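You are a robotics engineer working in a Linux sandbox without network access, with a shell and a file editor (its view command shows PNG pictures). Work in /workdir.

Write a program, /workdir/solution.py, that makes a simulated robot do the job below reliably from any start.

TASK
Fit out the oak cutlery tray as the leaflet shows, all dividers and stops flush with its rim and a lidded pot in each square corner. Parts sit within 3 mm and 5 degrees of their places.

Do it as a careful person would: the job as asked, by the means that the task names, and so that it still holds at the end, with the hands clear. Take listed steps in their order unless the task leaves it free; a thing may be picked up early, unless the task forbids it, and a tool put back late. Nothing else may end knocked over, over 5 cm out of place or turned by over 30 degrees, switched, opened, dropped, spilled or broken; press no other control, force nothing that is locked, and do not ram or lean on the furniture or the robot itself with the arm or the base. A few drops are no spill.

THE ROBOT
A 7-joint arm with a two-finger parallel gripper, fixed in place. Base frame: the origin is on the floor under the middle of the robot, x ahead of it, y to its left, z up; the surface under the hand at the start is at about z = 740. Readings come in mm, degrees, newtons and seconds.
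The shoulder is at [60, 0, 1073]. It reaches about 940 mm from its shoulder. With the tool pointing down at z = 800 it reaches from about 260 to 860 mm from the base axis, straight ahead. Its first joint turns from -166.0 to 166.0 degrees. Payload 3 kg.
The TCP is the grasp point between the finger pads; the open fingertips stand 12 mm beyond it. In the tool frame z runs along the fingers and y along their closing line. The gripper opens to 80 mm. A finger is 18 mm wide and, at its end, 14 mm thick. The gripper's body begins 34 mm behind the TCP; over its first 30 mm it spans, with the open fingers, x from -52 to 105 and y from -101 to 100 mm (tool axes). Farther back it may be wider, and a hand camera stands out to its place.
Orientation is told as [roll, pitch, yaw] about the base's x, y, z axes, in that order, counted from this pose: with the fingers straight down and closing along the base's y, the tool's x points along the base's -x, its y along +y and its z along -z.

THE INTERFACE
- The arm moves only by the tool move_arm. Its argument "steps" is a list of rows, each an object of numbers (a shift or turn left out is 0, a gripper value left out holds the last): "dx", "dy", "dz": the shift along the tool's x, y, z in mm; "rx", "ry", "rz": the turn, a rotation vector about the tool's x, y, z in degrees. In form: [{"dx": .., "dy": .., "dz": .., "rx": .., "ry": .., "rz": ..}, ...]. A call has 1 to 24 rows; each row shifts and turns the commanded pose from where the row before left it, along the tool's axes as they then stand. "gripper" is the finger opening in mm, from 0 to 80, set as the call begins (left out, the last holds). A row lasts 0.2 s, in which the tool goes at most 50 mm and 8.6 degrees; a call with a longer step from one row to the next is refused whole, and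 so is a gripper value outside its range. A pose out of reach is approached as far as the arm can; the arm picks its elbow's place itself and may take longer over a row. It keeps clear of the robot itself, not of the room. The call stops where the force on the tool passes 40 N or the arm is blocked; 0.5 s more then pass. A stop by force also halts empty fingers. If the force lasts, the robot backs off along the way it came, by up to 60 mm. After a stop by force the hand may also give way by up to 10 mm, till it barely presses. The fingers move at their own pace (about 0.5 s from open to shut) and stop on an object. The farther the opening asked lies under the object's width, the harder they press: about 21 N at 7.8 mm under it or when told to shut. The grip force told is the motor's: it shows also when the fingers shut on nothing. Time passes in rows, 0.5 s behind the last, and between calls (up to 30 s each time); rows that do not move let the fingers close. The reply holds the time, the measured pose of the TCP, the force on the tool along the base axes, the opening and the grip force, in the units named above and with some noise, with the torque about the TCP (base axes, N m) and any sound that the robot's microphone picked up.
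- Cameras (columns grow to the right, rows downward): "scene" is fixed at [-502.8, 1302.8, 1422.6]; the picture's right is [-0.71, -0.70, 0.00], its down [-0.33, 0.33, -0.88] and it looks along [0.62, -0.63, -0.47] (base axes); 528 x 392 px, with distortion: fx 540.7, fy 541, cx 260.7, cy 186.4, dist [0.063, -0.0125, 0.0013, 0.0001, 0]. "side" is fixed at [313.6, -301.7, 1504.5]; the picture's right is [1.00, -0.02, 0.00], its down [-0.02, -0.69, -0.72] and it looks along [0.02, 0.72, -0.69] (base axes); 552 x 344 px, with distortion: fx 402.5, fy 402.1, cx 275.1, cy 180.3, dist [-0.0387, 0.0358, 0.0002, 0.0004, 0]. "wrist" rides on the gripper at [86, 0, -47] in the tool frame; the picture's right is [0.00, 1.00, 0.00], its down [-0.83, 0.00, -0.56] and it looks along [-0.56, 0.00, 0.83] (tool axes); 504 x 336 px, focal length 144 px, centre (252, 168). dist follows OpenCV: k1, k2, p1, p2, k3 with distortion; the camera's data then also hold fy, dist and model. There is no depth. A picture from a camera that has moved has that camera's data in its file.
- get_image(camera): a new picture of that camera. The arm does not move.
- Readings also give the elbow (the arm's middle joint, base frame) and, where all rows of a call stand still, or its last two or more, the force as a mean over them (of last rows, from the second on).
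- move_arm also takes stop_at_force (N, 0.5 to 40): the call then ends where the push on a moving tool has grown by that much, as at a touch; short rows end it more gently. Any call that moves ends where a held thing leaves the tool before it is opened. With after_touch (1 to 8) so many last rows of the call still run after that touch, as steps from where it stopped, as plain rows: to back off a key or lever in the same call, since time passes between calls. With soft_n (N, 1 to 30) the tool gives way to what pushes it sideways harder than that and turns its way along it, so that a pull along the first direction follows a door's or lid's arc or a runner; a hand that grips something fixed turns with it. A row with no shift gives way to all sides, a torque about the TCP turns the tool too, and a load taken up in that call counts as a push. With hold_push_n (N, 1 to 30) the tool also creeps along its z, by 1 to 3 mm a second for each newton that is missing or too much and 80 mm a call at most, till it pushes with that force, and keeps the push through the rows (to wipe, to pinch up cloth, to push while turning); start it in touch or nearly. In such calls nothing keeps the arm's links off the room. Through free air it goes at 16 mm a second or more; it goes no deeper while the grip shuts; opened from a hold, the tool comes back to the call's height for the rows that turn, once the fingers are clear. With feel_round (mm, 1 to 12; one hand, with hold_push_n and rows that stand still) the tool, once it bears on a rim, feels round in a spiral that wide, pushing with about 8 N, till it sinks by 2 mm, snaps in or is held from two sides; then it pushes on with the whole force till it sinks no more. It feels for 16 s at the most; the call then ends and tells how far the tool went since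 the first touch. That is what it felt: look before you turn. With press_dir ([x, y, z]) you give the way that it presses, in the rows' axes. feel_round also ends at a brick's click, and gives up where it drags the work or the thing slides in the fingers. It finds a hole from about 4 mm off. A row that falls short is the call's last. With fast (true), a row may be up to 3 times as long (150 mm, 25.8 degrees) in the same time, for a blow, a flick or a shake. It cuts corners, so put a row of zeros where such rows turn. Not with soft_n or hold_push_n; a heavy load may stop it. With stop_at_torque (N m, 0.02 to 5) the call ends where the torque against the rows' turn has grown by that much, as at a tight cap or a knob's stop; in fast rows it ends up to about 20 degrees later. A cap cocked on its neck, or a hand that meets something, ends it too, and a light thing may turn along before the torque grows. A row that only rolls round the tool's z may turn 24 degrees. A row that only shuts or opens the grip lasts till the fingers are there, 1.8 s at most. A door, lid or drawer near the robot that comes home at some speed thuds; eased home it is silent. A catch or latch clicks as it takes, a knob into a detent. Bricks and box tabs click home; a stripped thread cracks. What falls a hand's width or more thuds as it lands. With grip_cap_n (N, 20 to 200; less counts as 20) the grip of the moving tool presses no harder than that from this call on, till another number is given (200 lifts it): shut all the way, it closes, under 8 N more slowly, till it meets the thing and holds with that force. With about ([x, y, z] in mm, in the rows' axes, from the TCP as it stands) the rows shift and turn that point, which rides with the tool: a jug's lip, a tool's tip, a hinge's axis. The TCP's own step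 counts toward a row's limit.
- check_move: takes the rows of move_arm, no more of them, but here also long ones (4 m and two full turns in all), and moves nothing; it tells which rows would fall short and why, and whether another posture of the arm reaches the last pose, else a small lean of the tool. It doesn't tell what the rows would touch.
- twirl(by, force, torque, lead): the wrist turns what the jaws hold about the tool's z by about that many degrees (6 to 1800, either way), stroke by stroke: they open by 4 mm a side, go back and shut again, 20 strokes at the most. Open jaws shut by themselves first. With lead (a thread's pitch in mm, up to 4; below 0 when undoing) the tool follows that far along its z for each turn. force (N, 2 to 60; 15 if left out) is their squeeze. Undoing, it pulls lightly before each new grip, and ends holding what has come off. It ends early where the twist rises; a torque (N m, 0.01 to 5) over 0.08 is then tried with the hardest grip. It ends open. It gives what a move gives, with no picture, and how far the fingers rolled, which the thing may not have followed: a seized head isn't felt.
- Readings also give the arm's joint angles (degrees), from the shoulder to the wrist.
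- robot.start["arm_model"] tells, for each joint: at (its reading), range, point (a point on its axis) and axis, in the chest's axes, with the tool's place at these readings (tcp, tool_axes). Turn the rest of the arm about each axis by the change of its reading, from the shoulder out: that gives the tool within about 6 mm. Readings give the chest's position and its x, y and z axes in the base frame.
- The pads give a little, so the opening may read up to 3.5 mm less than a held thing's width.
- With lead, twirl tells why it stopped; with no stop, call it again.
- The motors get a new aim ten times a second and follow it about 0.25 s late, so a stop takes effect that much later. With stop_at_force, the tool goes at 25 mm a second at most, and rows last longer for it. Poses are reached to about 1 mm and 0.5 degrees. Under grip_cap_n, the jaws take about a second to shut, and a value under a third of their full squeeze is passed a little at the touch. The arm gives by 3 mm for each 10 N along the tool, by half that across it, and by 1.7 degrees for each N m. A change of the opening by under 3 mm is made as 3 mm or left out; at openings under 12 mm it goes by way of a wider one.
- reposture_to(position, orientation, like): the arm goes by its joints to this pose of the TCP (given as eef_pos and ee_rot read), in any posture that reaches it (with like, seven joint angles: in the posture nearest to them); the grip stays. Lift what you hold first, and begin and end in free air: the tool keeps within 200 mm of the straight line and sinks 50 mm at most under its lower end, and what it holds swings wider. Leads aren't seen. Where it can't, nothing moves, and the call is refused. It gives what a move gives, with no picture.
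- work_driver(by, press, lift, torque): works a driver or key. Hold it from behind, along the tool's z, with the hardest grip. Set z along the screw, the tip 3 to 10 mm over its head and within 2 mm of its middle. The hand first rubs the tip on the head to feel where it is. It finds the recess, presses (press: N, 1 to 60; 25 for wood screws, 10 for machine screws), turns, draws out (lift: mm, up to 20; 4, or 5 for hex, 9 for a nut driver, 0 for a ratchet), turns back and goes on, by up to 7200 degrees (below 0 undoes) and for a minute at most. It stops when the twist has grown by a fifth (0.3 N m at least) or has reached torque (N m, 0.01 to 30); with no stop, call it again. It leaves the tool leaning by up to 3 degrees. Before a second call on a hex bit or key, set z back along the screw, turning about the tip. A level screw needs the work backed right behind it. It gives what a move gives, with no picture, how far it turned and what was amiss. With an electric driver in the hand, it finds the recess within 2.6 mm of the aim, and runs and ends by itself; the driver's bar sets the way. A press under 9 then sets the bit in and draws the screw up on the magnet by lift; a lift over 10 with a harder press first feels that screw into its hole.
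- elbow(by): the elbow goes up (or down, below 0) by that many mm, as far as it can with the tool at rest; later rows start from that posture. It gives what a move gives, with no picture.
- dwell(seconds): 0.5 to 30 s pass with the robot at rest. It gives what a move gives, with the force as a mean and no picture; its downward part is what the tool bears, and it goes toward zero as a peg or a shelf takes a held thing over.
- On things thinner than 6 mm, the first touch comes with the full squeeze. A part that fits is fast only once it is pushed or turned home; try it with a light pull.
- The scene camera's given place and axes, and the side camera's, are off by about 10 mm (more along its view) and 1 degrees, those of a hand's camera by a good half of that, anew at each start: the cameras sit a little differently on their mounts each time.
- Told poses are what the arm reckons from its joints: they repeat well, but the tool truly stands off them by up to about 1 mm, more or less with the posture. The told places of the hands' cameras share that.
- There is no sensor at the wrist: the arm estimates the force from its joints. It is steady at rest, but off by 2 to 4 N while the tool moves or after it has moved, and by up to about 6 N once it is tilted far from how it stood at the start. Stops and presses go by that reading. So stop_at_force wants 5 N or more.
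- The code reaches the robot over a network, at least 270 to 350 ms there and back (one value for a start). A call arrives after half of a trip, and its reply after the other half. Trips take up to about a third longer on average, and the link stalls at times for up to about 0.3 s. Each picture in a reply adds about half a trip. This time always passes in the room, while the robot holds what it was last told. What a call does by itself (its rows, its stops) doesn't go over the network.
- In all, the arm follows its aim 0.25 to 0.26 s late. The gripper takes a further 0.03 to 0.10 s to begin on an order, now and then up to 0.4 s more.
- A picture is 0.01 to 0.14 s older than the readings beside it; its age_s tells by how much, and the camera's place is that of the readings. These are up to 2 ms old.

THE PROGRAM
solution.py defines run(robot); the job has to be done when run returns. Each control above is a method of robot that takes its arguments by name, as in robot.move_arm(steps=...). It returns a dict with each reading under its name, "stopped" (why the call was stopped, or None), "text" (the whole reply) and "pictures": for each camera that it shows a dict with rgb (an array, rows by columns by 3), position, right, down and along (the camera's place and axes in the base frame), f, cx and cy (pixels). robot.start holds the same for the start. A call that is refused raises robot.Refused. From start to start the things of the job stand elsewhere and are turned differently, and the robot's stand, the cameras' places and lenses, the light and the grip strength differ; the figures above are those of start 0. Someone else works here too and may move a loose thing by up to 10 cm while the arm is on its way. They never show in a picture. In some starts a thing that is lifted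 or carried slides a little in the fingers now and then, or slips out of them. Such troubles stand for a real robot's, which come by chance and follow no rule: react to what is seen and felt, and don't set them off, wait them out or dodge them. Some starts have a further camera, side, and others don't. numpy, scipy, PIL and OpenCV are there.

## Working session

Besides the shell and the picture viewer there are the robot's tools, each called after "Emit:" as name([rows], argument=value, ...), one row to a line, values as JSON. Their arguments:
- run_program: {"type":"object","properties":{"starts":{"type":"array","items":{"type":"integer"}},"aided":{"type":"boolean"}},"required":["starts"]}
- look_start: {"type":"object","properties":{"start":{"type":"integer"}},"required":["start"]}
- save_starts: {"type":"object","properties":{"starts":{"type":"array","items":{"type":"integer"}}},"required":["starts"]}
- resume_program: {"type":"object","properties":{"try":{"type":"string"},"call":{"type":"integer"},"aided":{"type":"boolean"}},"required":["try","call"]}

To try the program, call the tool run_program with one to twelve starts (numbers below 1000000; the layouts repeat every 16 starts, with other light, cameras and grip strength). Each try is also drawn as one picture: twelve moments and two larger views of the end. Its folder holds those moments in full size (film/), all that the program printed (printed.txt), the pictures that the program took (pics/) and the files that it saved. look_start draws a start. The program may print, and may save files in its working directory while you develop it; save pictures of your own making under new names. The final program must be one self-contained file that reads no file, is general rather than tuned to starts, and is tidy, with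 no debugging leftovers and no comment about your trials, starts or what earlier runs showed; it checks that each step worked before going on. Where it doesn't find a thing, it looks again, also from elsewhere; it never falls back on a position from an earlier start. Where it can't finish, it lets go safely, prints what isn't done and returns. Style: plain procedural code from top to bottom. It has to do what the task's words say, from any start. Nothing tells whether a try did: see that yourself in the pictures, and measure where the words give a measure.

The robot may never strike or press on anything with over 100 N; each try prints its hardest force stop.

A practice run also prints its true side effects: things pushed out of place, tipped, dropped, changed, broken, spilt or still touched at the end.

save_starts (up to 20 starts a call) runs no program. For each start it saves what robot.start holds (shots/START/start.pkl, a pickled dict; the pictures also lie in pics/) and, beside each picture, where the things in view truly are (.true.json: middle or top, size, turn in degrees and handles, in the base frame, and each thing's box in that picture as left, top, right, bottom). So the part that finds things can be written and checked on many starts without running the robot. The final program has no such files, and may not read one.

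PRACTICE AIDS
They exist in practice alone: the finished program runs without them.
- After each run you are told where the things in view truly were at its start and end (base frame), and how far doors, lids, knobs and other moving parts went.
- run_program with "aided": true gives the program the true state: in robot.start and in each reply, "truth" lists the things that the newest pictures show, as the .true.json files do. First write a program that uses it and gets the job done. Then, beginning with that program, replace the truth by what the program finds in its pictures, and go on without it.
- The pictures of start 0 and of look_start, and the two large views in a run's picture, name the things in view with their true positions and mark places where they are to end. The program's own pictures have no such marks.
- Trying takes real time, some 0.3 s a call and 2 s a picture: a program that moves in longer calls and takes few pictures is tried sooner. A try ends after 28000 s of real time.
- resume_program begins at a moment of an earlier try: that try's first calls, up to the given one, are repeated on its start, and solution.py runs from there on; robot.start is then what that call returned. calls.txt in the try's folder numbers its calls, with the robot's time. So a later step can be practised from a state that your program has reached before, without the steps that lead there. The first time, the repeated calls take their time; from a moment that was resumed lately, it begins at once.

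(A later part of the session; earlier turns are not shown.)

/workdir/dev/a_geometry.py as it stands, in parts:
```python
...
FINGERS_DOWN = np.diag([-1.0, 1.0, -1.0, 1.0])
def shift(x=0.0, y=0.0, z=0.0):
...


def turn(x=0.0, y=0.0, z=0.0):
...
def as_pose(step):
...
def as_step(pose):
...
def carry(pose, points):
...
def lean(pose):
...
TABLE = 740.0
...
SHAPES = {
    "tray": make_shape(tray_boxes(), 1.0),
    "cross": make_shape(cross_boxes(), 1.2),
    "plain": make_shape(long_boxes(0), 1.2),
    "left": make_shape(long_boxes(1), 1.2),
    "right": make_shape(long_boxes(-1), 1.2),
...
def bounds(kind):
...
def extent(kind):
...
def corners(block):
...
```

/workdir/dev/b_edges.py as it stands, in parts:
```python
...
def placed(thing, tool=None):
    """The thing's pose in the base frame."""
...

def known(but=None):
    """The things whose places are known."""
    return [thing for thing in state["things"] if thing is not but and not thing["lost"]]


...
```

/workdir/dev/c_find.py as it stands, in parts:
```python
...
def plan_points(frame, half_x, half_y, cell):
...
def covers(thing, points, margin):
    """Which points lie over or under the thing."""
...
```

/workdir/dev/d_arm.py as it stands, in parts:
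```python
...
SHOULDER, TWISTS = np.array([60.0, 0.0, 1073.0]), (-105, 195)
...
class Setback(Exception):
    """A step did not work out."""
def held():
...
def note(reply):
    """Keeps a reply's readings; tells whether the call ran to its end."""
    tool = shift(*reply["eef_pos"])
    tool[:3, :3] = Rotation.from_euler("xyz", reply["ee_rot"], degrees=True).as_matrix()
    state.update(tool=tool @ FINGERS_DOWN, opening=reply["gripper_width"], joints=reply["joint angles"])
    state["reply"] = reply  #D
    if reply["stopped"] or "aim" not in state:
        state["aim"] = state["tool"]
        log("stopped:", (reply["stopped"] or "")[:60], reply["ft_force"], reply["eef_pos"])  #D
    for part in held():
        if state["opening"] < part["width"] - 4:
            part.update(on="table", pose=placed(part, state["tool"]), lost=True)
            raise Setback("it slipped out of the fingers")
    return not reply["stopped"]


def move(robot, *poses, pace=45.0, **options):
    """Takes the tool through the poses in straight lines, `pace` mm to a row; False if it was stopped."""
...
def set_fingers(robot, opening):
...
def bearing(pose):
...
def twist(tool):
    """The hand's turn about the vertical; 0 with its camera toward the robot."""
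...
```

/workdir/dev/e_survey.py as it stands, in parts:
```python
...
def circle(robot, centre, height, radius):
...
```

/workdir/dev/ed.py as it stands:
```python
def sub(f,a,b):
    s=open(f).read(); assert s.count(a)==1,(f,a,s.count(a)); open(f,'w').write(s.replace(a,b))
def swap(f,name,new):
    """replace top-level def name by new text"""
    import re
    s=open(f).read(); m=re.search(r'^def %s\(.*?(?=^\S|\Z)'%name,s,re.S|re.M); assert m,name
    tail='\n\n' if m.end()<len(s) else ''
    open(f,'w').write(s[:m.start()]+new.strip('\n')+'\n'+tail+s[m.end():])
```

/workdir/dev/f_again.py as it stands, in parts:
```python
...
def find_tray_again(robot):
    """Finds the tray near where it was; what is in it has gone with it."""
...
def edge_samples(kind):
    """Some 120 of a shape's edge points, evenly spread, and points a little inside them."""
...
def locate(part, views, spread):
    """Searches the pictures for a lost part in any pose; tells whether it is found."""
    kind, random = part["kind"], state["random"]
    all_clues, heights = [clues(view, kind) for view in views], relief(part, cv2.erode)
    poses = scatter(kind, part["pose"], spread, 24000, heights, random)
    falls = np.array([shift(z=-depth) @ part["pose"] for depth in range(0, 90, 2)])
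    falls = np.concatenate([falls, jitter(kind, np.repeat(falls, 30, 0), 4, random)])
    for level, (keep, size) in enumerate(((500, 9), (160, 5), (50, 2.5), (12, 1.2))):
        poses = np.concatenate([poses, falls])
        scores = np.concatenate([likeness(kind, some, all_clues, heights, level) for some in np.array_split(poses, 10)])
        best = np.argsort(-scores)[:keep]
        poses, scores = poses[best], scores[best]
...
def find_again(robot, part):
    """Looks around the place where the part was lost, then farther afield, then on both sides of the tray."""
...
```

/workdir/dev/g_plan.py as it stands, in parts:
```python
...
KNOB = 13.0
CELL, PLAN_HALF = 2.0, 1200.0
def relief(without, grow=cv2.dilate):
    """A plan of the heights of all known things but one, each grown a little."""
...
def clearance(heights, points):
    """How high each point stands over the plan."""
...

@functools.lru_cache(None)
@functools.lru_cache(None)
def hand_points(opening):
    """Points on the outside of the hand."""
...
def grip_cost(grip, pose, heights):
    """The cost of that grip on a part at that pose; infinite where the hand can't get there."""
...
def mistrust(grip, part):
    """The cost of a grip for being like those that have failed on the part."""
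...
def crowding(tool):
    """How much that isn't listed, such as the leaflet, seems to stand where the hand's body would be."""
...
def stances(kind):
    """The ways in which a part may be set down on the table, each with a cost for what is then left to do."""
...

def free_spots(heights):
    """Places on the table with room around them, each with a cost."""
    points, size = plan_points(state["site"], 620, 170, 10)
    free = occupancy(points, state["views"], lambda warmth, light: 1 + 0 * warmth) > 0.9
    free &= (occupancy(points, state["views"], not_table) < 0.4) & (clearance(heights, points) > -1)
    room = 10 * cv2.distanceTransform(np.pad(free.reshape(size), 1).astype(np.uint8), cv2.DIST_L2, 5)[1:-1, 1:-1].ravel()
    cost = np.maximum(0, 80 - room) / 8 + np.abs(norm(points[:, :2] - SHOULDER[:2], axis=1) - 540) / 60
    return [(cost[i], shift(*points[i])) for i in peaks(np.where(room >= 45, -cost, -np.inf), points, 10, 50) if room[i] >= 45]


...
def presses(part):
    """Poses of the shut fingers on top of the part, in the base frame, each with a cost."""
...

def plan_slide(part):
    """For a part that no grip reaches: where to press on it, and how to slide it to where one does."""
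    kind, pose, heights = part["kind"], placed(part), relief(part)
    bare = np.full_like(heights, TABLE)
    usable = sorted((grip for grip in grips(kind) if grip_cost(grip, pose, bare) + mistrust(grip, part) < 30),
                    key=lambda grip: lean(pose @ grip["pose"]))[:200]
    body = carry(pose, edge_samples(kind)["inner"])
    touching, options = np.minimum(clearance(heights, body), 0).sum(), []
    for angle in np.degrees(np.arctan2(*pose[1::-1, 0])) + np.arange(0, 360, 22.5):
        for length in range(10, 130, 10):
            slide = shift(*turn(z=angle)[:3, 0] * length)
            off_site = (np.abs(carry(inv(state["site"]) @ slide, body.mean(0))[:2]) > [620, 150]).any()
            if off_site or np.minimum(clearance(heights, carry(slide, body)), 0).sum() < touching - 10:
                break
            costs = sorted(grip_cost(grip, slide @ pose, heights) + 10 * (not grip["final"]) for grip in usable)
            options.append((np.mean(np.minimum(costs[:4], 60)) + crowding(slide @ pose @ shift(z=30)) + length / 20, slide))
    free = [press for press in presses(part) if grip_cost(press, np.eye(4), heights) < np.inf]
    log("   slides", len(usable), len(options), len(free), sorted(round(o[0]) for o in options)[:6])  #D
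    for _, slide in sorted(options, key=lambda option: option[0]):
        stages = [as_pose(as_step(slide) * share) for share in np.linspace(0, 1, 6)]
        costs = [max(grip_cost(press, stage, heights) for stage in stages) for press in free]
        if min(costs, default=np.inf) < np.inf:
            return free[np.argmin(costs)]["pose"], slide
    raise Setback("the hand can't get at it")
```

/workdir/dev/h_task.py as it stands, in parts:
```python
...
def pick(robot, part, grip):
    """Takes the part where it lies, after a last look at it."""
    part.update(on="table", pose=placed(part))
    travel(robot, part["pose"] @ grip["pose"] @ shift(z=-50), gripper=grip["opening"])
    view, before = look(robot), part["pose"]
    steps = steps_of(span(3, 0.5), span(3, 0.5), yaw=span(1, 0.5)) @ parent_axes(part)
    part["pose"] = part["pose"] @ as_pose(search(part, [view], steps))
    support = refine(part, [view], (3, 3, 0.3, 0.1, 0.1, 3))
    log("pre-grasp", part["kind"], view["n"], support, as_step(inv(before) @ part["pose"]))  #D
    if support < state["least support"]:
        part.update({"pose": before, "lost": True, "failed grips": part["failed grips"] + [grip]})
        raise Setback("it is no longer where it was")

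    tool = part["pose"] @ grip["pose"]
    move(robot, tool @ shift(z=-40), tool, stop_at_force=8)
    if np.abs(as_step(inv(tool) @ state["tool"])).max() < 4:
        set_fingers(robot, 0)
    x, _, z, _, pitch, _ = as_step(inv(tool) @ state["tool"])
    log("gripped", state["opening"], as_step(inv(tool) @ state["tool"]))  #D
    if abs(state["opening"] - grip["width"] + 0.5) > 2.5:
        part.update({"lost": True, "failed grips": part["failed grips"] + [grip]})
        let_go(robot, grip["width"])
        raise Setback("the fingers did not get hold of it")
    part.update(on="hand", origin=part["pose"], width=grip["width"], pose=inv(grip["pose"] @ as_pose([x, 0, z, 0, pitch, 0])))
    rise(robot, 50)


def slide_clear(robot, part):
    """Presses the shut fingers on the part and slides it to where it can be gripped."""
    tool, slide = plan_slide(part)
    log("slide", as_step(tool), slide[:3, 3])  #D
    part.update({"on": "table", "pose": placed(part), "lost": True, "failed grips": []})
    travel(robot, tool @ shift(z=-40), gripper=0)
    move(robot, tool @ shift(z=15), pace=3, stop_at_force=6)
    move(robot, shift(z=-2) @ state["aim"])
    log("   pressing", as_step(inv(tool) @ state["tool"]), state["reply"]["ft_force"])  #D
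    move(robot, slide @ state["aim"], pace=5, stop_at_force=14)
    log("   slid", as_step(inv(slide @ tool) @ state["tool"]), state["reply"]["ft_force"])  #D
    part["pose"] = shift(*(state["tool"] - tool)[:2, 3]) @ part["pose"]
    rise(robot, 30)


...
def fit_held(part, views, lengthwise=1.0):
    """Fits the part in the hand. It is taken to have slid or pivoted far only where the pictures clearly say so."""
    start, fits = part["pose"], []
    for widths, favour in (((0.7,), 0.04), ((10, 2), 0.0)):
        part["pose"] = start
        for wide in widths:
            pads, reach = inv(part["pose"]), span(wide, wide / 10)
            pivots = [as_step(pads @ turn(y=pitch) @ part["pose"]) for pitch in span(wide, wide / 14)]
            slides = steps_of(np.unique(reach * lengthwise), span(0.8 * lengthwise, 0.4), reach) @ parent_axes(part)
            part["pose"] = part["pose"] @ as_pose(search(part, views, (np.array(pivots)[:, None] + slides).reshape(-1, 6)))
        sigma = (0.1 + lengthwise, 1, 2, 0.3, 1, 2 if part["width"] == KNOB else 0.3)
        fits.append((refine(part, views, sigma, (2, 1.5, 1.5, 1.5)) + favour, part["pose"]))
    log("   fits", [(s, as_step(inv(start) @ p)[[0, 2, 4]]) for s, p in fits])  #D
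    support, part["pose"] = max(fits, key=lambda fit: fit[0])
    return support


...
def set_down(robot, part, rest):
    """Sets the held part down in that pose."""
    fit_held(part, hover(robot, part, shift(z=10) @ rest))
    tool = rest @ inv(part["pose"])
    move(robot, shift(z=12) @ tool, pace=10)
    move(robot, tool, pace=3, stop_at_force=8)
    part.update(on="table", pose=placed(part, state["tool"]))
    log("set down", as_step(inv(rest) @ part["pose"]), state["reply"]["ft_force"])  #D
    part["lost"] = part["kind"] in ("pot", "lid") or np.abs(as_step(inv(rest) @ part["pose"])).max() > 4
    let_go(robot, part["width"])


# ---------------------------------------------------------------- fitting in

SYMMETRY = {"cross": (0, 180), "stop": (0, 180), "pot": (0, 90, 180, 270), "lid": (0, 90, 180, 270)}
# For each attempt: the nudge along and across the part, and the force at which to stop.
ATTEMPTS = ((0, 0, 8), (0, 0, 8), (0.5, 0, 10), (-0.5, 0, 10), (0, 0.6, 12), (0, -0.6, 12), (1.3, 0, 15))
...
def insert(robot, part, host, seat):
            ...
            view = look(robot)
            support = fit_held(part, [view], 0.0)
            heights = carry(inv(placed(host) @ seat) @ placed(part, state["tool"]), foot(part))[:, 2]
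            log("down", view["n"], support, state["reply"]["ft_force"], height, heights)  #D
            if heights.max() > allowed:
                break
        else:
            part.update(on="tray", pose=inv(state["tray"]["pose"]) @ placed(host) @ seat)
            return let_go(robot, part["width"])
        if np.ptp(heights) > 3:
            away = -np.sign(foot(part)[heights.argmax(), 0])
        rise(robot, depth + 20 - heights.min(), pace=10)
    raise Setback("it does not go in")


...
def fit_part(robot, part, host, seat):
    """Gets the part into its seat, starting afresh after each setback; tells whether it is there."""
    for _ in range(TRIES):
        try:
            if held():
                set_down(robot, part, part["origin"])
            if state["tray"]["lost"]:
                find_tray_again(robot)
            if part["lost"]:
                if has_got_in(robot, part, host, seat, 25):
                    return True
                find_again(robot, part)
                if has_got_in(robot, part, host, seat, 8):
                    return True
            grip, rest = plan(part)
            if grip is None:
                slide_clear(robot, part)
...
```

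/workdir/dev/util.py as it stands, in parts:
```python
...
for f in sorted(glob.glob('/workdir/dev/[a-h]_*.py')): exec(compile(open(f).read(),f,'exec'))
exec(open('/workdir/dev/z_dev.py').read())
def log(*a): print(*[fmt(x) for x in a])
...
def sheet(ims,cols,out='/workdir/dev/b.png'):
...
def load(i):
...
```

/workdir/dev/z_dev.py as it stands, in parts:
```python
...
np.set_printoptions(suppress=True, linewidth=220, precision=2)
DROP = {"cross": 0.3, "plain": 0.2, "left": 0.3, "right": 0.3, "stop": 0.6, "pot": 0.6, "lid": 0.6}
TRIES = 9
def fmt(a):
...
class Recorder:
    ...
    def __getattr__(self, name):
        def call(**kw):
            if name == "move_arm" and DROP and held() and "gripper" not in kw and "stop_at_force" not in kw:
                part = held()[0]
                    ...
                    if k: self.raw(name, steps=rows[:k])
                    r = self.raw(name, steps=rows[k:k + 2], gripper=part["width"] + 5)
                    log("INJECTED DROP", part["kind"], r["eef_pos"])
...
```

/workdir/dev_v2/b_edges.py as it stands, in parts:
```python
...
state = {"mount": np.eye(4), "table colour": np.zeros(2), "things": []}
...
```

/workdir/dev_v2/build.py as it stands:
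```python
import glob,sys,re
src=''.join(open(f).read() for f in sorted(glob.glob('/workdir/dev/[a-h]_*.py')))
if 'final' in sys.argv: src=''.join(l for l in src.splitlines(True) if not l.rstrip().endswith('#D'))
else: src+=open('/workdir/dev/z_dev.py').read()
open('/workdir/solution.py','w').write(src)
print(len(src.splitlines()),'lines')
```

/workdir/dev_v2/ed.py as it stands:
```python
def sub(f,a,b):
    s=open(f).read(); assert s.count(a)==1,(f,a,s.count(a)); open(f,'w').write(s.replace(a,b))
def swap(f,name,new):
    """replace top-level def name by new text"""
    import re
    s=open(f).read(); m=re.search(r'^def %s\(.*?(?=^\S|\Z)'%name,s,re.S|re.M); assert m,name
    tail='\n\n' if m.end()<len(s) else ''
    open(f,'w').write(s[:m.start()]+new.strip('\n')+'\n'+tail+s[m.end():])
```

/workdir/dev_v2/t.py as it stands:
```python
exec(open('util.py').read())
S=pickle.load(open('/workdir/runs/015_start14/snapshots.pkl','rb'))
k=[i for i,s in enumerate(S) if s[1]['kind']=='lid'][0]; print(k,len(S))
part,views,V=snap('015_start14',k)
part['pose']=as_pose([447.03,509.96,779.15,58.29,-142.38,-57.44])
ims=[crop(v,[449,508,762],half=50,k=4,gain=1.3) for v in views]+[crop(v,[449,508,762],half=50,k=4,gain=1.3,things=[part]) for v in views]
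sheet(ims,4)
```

```bash
cd /workdir/dev; cat > /tmp/e.py <<'EOF'
exec(open('ed.py').read())
sub('g_plan.py','''@functools.lru_cache(None)
@functools.lru_cache(None)
def hand_points''','''@functools.lru_cache(None)
def hand_points''')
sub('g_plan.py','''@functools.lru_cache(None)
@functools.lru_cache(None)
def grips''','''@functools.lru_cache(None)
def grips''')
sub('g_plan.py','''            options.append((np.mean(np.minimum(costs[:4], 60)) + crowding''','''            options.append((np.minimum((costs + [60] * 4)[:4], 60).mean() + crowding''')
EOF
python3 /tmp/e.py; OMP_NUM_THREADS=1 python3 t.py 2>&1 | tail -40
```

```text
== 16 2126 0.3764667510986328
plan right 0 []
   detour 0 10 inf
0.7263650894165039 None
   slides 200 32 30 [7 8 8 9 9 10]
2.1658308506011963 [-188.5   -16.43   55.43   -0.     -0.   -177.47] [  3.08 -69.93   0.  ]
== 20 2104 0.42228245735168457
plan cross 0 []
   detour 0 10 inf
0.6930668354034424 None
   slides 0 42 202 [60 60 60 60 60 60]
1.158881425857544 [266.31  52.93  29.82   0.     0.    53.04] [ 3.91 -9.2   0.  ]
== 23 2104 0.01892542839050293
plan cross 0 []
   detour 0 10 inf
0.3115103244781494 None
   slides 22 11 83 [61 61 61 61 61 61]
0.786564826965332 [388.12  58.08  20.1    0.     0.   160.69] [-5.64 -8.26  0.  ]
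== 26 1208 0.07719230651855469
plan stop 0 []
   detour 0 10 inf
0.3748612403869629 None
   slides 16 5 74 [43 43 60 60 61]
0.6298470497131348 [ 261.37 -113.77   20.63    0.      0.    153.91] [-13.19 -26.94   0.  ]
== 27 1208 0.018964052200317383
plan stop 2 []
   detour 2 10 62.59 [22.00 9.50 22.00 90.00 -0.00 -0.00] 44.00 [510.53 -392.54 744.00 9.89 122.46 122.46] 0.64 65.19 0.00 31.11
0.30687713623046875 (array([22. ,  9.5, 22. , 90. , -0. , -0. ]), np.float64(58.0))
```

```bash
cd /workdir/dev; cat > t2.py <<'EOF'
exec(open('util.py').read())
def planview(part,half=260,k=1.6):
    H=relief(None); S=state['site']; c=carry(inv(S)@placed(part),bounds(part['kind']).mean(0))
    pts,size=plan_points(S@shift(c[0],0),half,220,1/k)
    h=(pts[:,2]-clearance(H,pts)-TABLE).reshape(size).T[::-1]
    im=cv2.applyColorMap(np.clip(h*3,0,255).astype('u1'),cv2.COLORMAP_TURBO)[...,::-1].copy()
    for p in carry(inv(S@shift(c[0],0))@placed(part),SHAPES[part['kind']]['point']):
        cv2.circle(im,(int((p[0]+half)*k),int((220-p[1])*k)),0,(255,255,255))
    return im
ims=[]
for s in (20,23,26,27):
    st,part,views=pickle.load(open(f'stuck/016_{s}.pkl','rb')); state.update(st)
    print(s,part['kind'],as_step(inv(state['site'])@placed(part)),(inv(state['site'])@placed(part))[:3,:3].T, 'shoulder',carry(inv(state['site']),SHOULDER))
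    ims.append(planview(part))
sheet(ims,2)
EOF
OMP_NUM_THREADS=1 python3 t2.py
```

```text
20 cross [ 248.17   45.24   23.15 -101.     66.69  -41.5 ] [[ 0.39 -0.92  0.  ]
 [-0.41 -0.18 -0.9 ]
 [ 0.82  0.35 -0.45]] shoulder [  57.88 -662.95  333.  ]
23 cross [400.59 110.65   4.34 -64.11 -77.46  76.79] [[-0.19  0.98  0.  ]
 [ 0.01  0.   -1.  ]
 [-0.98 -0.19 -0.01]] shoulder [ 191.86 -512.65  333.  ]
26 stop [ 281.13 -123.44    4.33   54.81  -87.21  -88.77] [[-0.44 -0.9  -0.01]
 [ 0.01 -0.01  1.  ]
 [-0.9   0.44  0.01]] shoulder [ 149.86 -444.98  333.  ]
27 stop [292.08 -27.23   4.12  82.61 -42.06 -41.09] [[ 0.6  -0.8   0.01]
 [-0.01  0.01  1.  ]
 [-0.8  -0.6  -0.  ]] shoulder [  50.17 -494.87  333.  ]
```

View /workdir/dev/b.png

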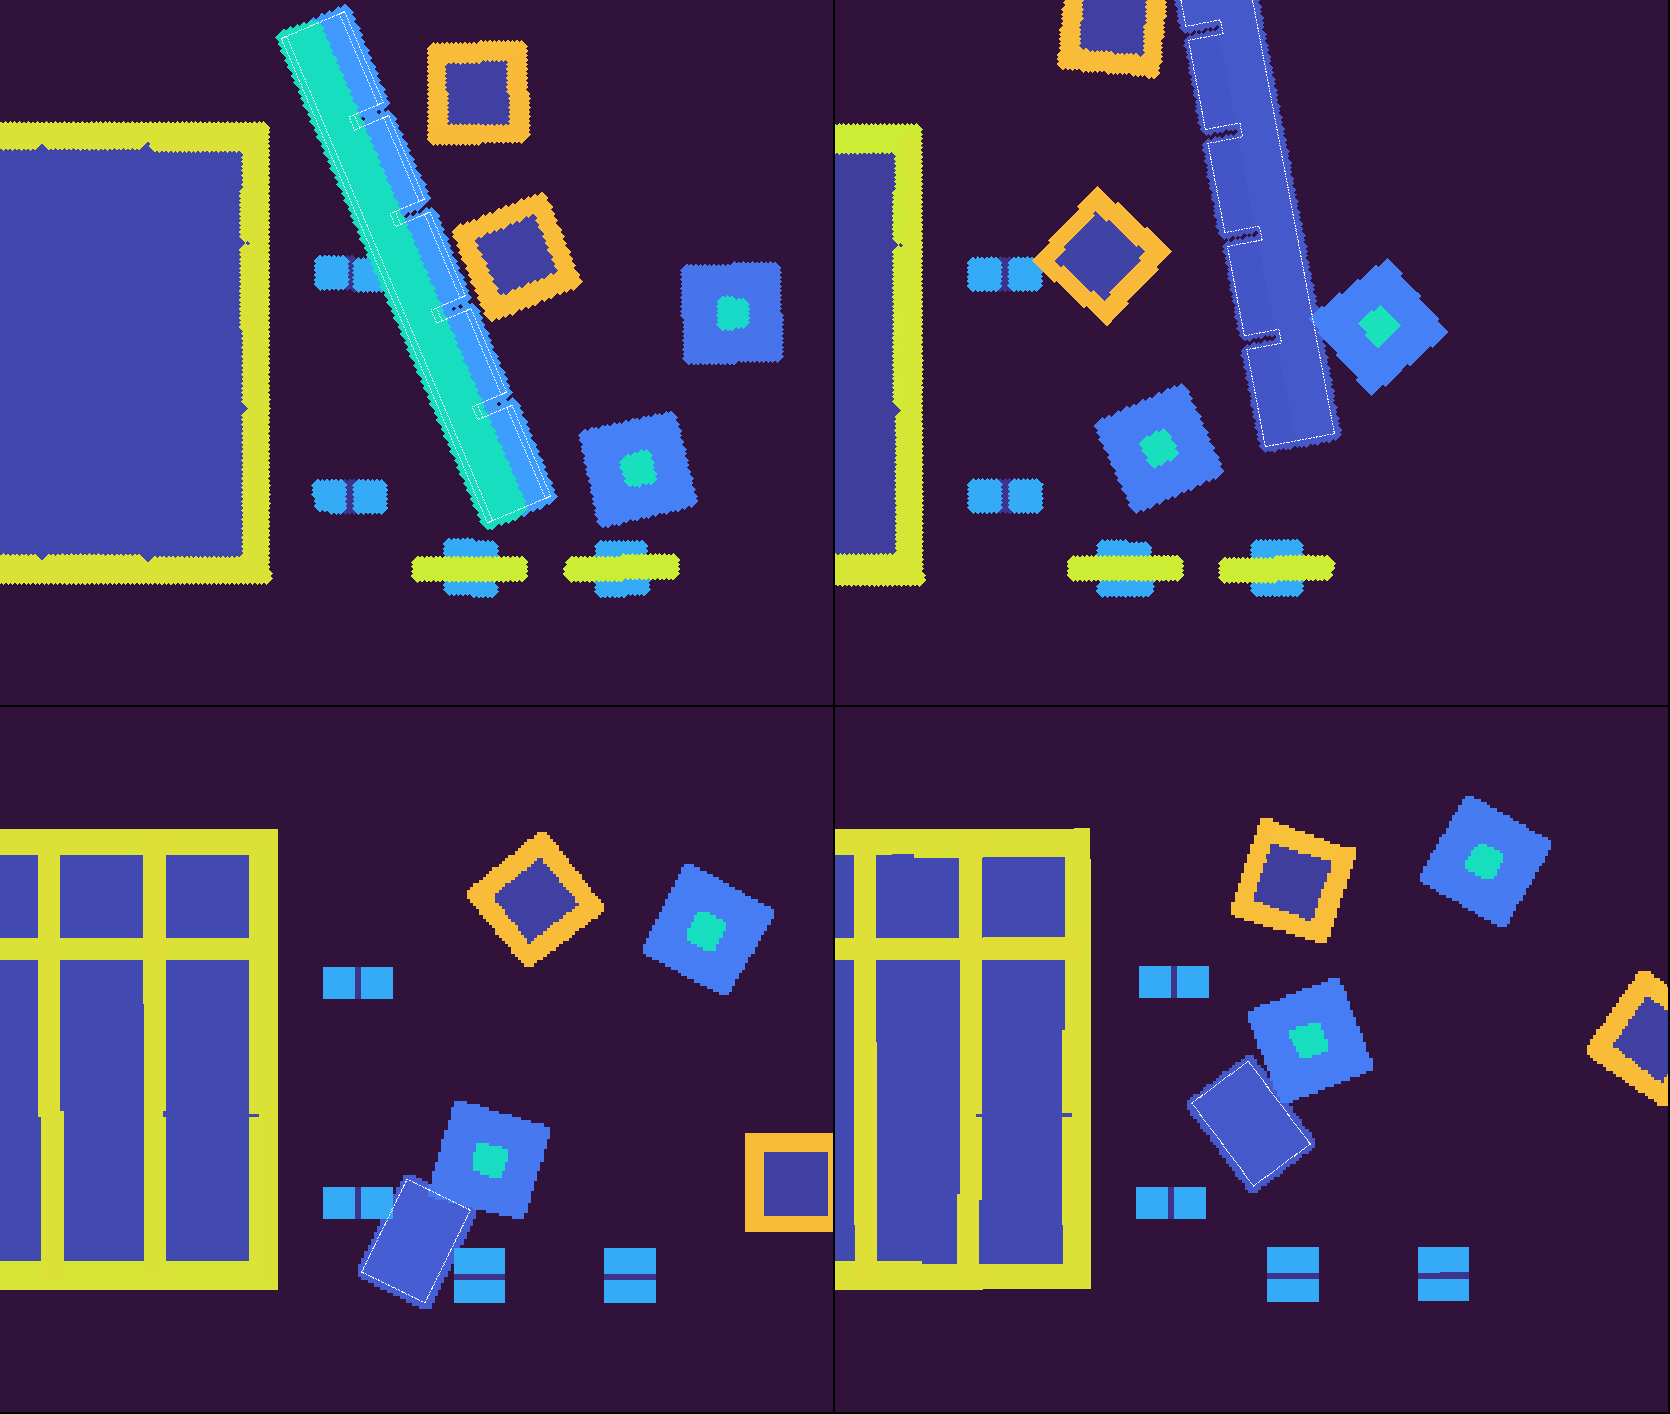

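```bash
cd /workdir/dev; cat > /tmp/e.py <<'EOF'
exec(open('ed.py').read())
sub('b_edges.py' if 'def known' in open('b_edges.py').read() else 'a_geometry.py','''def known(but=None):
    """The things whose places are known."""
    return [thing for thing in state["things"] if thing is not but and not thing["lost"]]''','''def known(*but):
    """The things whose places are known."""
    return [thing for thing in state["things"] if not thing["lost"] and not any(thing is other for other in but)]''')
swap('g_plan.py','relief','''
def relief(things, grow=cv2.dilate):
    """A plan of the heights of these things, each grown a little."""
    heights = np.full((int(2 * PLAN_HALF / CELL),) * 2, TABLE, np.float32)
    blocks = [carry(placed(thing), corners(block)) for thing in things for block in SHAPES[thing["kind"]]["boxes"]]
    for points in sorted(blocks, key=lambda points: points[:, 2].max()):
        cells = np.rint((points[:, :2] + PLAN_HALF) / CELL).astype(np.int32)
        cv2.fillConvexPoly(heights, cv2.convexHull(cells), points[:, 2].max())
    return grow(heights, np.ones((3, 3)))
''')
sub('f_again.py','relief(part, cv2.erode)','relief(known(part), cv2.erode)')
swap('g_plan.py','plan','''
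def free_grips(part, *without):
    """The grips that the hand can get to, with their costs, the best first."""
    heights = relief(known(part, *without))
    options = [(grip_cost(grip, placed(part), heights) + mistrust(grip, part), grip) for grip in grips(part["kind"])]
    return sorted((option for option in options if option[0] < np.inf), key=lambda option: option[0])


def plan_move(part, options, keep_off=None):
    """Chooses one of the grips, and a pose on the table in which to set the part down for a better one."""
    kind, heights = part["kind"], relief(known(part))
    pairs = [(cost + left + lean(stance @ grip["pose"]) / 15, grip, stance)
             for cost, grip in options for left, stance in stances(kind)
             if carry(stance @ grip["pose"], hand_points(grip["opening"]))[:, 2].min() > 1]
    spots, best = free_spots(heights, keep_off), (np.inf, None, None)
    for cost, grip, stance in sorted(pairs, key=lambda pair: pair[0])[:40]:
        cost += crowding(placed(part) @ grip["pose"])
        for (spot_cost, spot), yaw in itertools.product(spots, range(0, 360, 15)):
            if cost + spot_cost + grip["cost"] >= best[0]:
                continue
            rest = spot @ turn(z=bearing(spot) + yaw) @ stance
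            total = cost + spot_cost + grip_cost(grip, rest, heights)
            if total < best[0] and extent(kind)[0] > 100:
                total += min(grip_cost(g, rest, heights) for g in grips(kind) if g["final"])
            if total < best[0]:
                best = total, grip, rest
    log("   detour", len(pairs), len(spots), best[0], *([] if best[1] is None else [as_step(best[1]["pose"]), best[1]["width"], as_step(best[2]), lean(placed(part) @ best[1]["pose"]), twist(placed(part) @ best[1]["pose"]), lean(best[2] @ best[1]["pose"]), twist(best[2] @ best[1]["pose"])]))  #D
    return best[1:]


def plan(part):
    """Chooses a grip, if any is free; if the part can't be fitted in with it, also a pose to set it down in first."""
    options = free_grips(part)
    finals = [(cost + crowding(placed(part) @ grip["pose"]), grip) for cost, grip in options if grip["final"]]
    log("plan", part["kind"], len(options), [round(c) for c, _ in finals[:8]])  #D
    return (min(finals, key=lambda option: option[0])[1], None) if finals else plan_move(part, options)


def neighbours(part):
    """The loose pots and lids near the part; first those whose going would free the most grips."""
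    near = [thing for thing in known(part) if thing["kind"] in ("pot", "lid") and thing["on"] == "table"
            and covers(part, thing["pose"][None, :3, 3], 110)[0]]
    return sorted(near, key=lambda thing: (-len(free_grips(part, thing)), norm((thing["pose"] - placed(part))[:2, 3])))
''')
sub('g_plan.py','''def free_spots(heights):
    """Places on the table with room around them, each with a cost."""''','''def free_spots(heights, keep_off):
    """Places on the table with room around them, each with a cost; none near the part `keep_off`."""''')
sub('g_plan.py','''    room = 10 * cv2.distanceTransform''','''    if keep_off:
        free &= ~covers(keep_off, points, 100)
    room = 10 * cv2.distanceTransform''')
swap('g_plan.py','plan_slide','''
def laid_flat(part):
    """The pose in which the part would lie on the bare table, tipped onto its nearest face."""
    pose, middle = placed(part), bounds(part["kind"]).mean(0)
    axis = np.abs(pose[2, :3]).argmax()
    tipped = np.eye(4)
    tipped[:3, :3] = Rotation.align_vectors([[0, 0, 1]], [pose[:3, axis] * np.sign(pose[2, axis])])[0] @ pose[:3, :3]
    return shift(*carry(pose, middle)[:2], TABLE + extent(part["kind"])[axis] / 2) @ tipped @ shift(*-middle)


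def plan_slide(part):
    """For a part that no grip reaches: the cost of the best slide, where to press on the part, and that slide."""
    kind, pose, heights = part["kind"], placed(part), relief(known(part))
    bare, flat = np.full_like(heights, TABLE), laid_flat(part)
    usable = sorted((grip for grip in grips(kind) if grip_cost(grip, flat, bare) < 30),
                    key=lambda grip: lean(flat @ grip["pose"]))[:200]
    body = carry(pose, edge_samples(kind)["inner"])
    touching, options = np.minimum(clearance(heights, body), 0).sum(), []
    for angle in np.degrees(np.arctan2(*pose[1::-1, 0])) + np.arange(0, 360, 22.5):
        for length in range(10, 130, 10):
            slide = shift(*turn(z=angle)[:3, 0] * length)
            off_site = (np.abs(carry(inv(state["site"]) @ slide, body.mean(0))[:2]) > [620, 150]).any()
            if off_site or np.minimum(clearance(heights, carry(slide, body)), 0).sum() < touching - 10:
                break
            end = slide @ flat
            end = shift(z=max(0.0, -clearance(heights, carry(end, edge_samples(kind)["inner"])).min())) @ end
            costs = sorted(grip_cost(grip, end, heights) + 10 * (not grip["final"]) for grip in usable)
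            cost = np.minimum((costs + [60] * 4)[:4], 60).mean() + (end - flat)[2, 3] * 3 * (lean(inv(flat) @ pose) > 8)
            options.append((cost + crowding(shift(z=30) @ end) + length / 20, slide))
    free = [press for press in presses(part) if grip_cost(press, np.eye(4), heights) < np.inf]
    log("   slides", len(usable), len(options), len(free), sorted(round(o[0]) for o in options)[:6])  #D
    for cost, slide in sorted(options, key=lambda option: option[0]):
        stages = [as_pose(as_step(slide) * share) for share in np.linspace(0, 1, 6)]
        costs = [max(grip_cost(press, stage, heights) for stage in stages) for press in free]
        if min(costs, default=np.inf) < np.inf:
            return cost, free[np.argmin(costs)]["pose"], slide
    return np.inf, None, None
''')
sub('g_plan.py','''Rotation.align_vectors([[0, 0, 1]], [pose[:3, axis] * np.sign(pose[2, axis])])[0] @ pose[:3, :3]''','''Rotation.align_vectors([0, 0, np.sign(pose[2, axis])], pose[:3, axis])[0].as_matrix() @ pose[:3, :3]''')
sub('h_task.py','''def slide_clear(robot, part):
    """Presses the shut fingers on the part and slides it to where it can be gripped."""
    tool, slide = plan_slide(part)
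''','''def drag(robot, part, tool, slide):
    """Presses the shut fingers on the part and slides it along."""
''')
sub('h_task.py','''

# ---------------------------------------------------------------- fitting in
''','''

def make_room(robot, part):
    """For a part that no grip reaches: moves a pot or lid out of the way, or else the part itself."""
    near, (cost, tool, slide) = neighbours(part), plan_slide(part)
    for thing in near if cost > 50 or free_grips(part, *near) else ():
        grip, rest = plan_move(thing, free_grips(thing), part)
        if grip is not None:
            log("make room", thing["kind"])  #D
            pick(robot, thing, grip)
            return set_down(robot, thing, rest)
    if tool is None:
        raise Setback("the hand can't get at it")
    drag(robot, part, tool, slide)


# ---------------------------------------------------------------- fitting in
''')
sub('h_task.py','''                slide_clear(robot, part)''','''                make_room(robot, part)''')
sub('h_task.py','''            if held():
                set_down(robot, part, part["origin"])
            if state["tray"]["lost"]:
                find_tray_again(robot)
''','''            for thing in held():
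                set_down(robot, thing, thing["origin"])
            if state["tray"]["lost"]:
                find_tray_again(robot)
            for thing in state["things"]:
                if thing["lost"] and thing is not part:
                    find_again(robot, thing)
''')
sub('h_task.py','''    part["lost"] = part["kind"] in ("pot", "lid") or np.abs(as_step(inv(rest) @ part["pose"])).max() > 4
    let_go(robot, part["width"])''','''    tipped = np.abs(rest[2, :3]).max() < 0.99
    part["lost"] = tipped or np.abs(as_step(inv(rest) @ part["pose"])).max() > 4
    let_go(robot, part["grip"])''')
swap('h_task.py','let_go','''
def let_go(robot, grip):
    set_fingers(robot, min(grip["opening"], grip["width"] + 12))
    move(robot, state["aim"] @ shift(z=-50), pace=15)
''')
sub('h_task.py','let_go(robot, grip["width"])','let_go(robot, grip)')
sub('h_task.py','return let_go(robot, part["width"])','return let_go(robot, part["grip"])')
sub('h_task.py','origin=part["pose"], width=grip["width"],','origin=part["pose"], grip=grip,')
sub('h_task.py','2 if part["width"] == KNOB','2 if part["grip"]["width"] == KNOB')
sub('d_arm.py','part["width"] - 4','part["grip"]["width"] - 4')
sub('z_dev.py','part["width"] + 5','part["grip"]["width"] + 5')
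EOF
python3 /tmp/e.py; grep -n 'relief(\|"width"\]' *.py | grep -v '^t\|grip\["width"\]'; python3 -c "import scipy;print(scipy.__version__)"
cat > t.py <<'EOF'
exec(open('util.py').read())
import time
for s in (16,20,23,26,27):
    st,part,views=pickle.load(open(f'stuck/016_{s}.pkl','rb')); state.update(st); t0=time.time()
    print('==',s)
    for it in range(5):
        g,rest=plan(part)
        if g is not None: print('GRIP',time.time()-t0, (as_step(g['pose']),g['opening'])); break
        near,(cost,tool,sl)=neighbours(part),plan_slide(part)
        print('near',[(t['kind'],carry(inv(state['site']),t['pose'][:3,3])) for t in near],cost)
        for thing in near if cost > 50 or free_grips(part, *near) else ():
            grip, rest = plan_move(thing, free_grips(thing), part)
            if grip is not None:
                print('move',thing['kind'],as_step(inv(state['site'])@rest)); thing['pose']=rest; break
        else:
            if tool is None: print('STUCK'); break
            print('slide',as_step(inv(state['site'])@tool@FINGERS_DOWN),state['site'][:3,:3].T@sl[:3,3]); part['pose']=sl@laid_flat(part)
EOF
OMP_NUM_THREADS=1 python3 t.py 2>&1 | tail -60
```

```text
d_arm.py:27:        if state["opening"] < part["grip"]["width"] - 4:
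f_again.py:203:    all_clues, heights = [clues(view, kind) for view in views], relief(known(part), cv2.erode)
g_plan.py:8:def relief(things, grow=cv2.dilate):
g_plan.py:136:    heights = relief(known(part, *without))
g_plan.py:143:    kind, heights = part["kind"], relief(known(part))
g_plan.py:159:    log("   detour", len(pairs), len(spots), best[0], *([] if best[1] is None else [as_step(best[1]["pose"]), best[1]["width"], as_step(best[2]), lean(placed(part) @ best[1]["pose"]), twist(placed(part) @ best[1]["pose"]), lean(best[2] @ best[1]["pose"]), twist(best[2] @ best[1]["pose"])]))  #D
g_plan.py:201:    kind, pose, heights = part["kind"], placed(part), relief(known(part))
h_task.py:61:        sigma = (0.1 + lengthwise, 1, 2, 0.3, 1, 2 if part["grip"]["width"] == KNOB else 0.3)
z_dev.py:47:                    r = self.raw(name, steps=rows[k:k + 2], gripper=part["grip"]["width"] + 5)
1.16.1
== 16
plan right 0 []
   detour 0 10 inf
   slides 200 32 30 [7 8 8 9 9 10]
near [] 7.361833797648917
slide [-188.5   -16.43   55.43   -0.     -0.   -177.47] [  3.08 -69.93   0.  ]
plan right 106 [1 4 4 7 7 7 8 9]
GRIP 2.6144824028015137 (array([-73.82,   0.  ,  32.  ,   0.  , 180.  ,   0.  ]), np.float64(22.0))
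== 20
plan cross 0 []
   detour 0 10 inf
   slides 14 42 202 [60 60 61 67 72 72]
near [('pot', array([328.86,  60.36,   0.51])), ('pot', array([304.76, 162.24,   0.54])), ('lid', array([404.42, -73.04,   1.12]))] 60.5
   detour 316 10 6.90 [0.00 0.00 52.00 127.28 -127.28 0.00] 56.00 [116.96 -738.99 740.00 -0.00 -0.00 -145.59] 0.02 42.59 0.00 30.00
move pot [ 540.   -100.      0.      0.      0.    -10.58]
plan cross 0 []
   detour 0 10 inf
   slides 14 55 275 [24 24 24 24 26 26]
near [('pot', array([304.76, 162.24,   0.54])), ('lid', array([404.42, -73.04,   1.12]))] 24.08699270818626
slide [266.31  52.93  29.82   0.     0.    98.04] [ 28.55 -28.02   0.  ]
plan cross 4 []
   detour 8 10 69.98 [-17.00 -9.50 22.00 -90.00 -0.00 -0.00] 44.00 [847.38 -9.96 904.50 102.06 40.35 -102.06] 0.00 41.14 90.00 -45.50
GRIP 4.263728857040405 (array([-17. ,  -9.5,  22. , -90. ,  -0. ,  -0. ]), np.float64(58.0))
== 23
plan cross 0 []
   detour 0 10 inf
   slides 22 11 83 [61 61 61 61 61 62]
near [('pot', array([292.54, 206.28,   0.37])), ('pot', array([284.97,  60.18,   0.79])), ('lid', array([459.08,  16.58,   1.21])), ('lid', array([321.59, -59.47,   0.95]))] 61.08007909986711
   detour 506 10 10.98 [0.00 -6.47 52.14 -119.27 119.27 15.70] 56.00 [-93.67 781.27 740.00 0.00 0.00 41.13] 14.80 93.69 15.00 30.23
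move pot [-470.    -70.      0.      0.      0.     86.23]
plan cross 8 []
   detour 8 10 65.15 [52.00 -9.50 22.00 0.00 127.28 127.28] 44.00 [594.64 67.10 904.50 -28.34 -86.72 -28.34] 0.43 25.51 90.00 45.75
GRIP 3.055400848388672 (array([ 52.  ,  -9.5 ,  22.  ,   0.  , 127.28, 127.28]), np.float64(58.0))
== 26
plan stop 0 []
   detour 0 10 inf
   slides 16 5 74 [43 44 60 60 61]
near [('lid', array([307.14, -63.11,   0.42]))] 42.91721271400351
   detour 1102 10 -3.12 [0.00 0.00 25.50 46.59 -173.87 -0.00] 13.00 [405.12 619.78 740.00 0.00 0.00 60.89] 0.01 35.91 0.00 30.00
move lid [-470.  -100.     0.     0.     0.   150.9]
plan stop 2 []
   detour 2 10 61.10 [0.00 9.50 22.00 69.28 69.28 -69.28] 64.60 [472.93 -240.66 744.00 68.77 70.08 70.08] 0.87 82.54 0.00 30.00
GRIP 1.6981160640716553 (array([  0.  ,   9.5 ,  22.  ,  69.28,  69.28, -69.28]), np.float64(78.6))
== 27
plan stop 2 []
   detour 2 10 62.59 [22.00 9.50 22.00 90.00 -0.00 -0.00] 44.00 [510.53 -392.54 744.00 9.89 122.46 122.46] 0.64 65.19 0.00 31.11
GRIP 0.29401612281799316 (array([22. ,  9.5, 22. , 90. , -0. , -0. ]), np.float64(58.0))
```

```bash
cd /workdir/dev; cat > /tmp/e.py <<'EOF'
exec(open('ed.py').read())
sub('g_plan.py''','''            end = slide @ flat
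            end = shift(z=max(0.0, -clearance(heights, carry(end, edge_samples(kind)["inner"])).min())) @ end
            costs = sorted(grip_cost(grip, end, heights) + 10 * (not grip["final"]) for grip in usable)
            cost = np.minimum((costs + [60] * 4)[:4], 60).mean() + (end - flat)[2, 3] * 3 * (lean(inv(flat) @ pose) > 8)
            options.append((cost + crowding(shift(z=30) @ end) + length / 20, slide))
''','''            lift = max(0.0, -clearance(heights, carry(slide @ flat, edge_samples(kind)["inner"])).min())
            end = shift(z=lift) @ slide @ flat
            costs = sorted(grip_cost(grip, end, heights) + 10 * (not grip["final"]) for grip in usable)
            cost = np.minimum((costs + [60] * 4)[:4], 60).mean() + 3 * min(lift, 10)
            options.append((cost + crowding(shift(z=30) @ end) + length / 20, slide))
''')
sub('g_plan.py''','''    spots, best = free_spots(heights, keep_off), (np.inf, None, None)
''','''    spots = [(cost + norm((spot - placed(part))[:2, 3]) / 120, spot) for cost, spot in free_spots(heights, keep_off)]
    best = np.inf, None, None
''')
sub('z_dev.py','''DROP = {"cross": 0.3, "plain": 0.2, "left": 0.3, "right": 0.3, "stop": 0.6, "pot": 0.6, "lid": 0.6}
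TRIES = 9''','''DROP = {"cross": 1.0}
JOBS = JOBS[:1]
TRIES = 12''')
EOF
python3 /tmp/e.py; python3 build.py
```

```text
1722 lines
```

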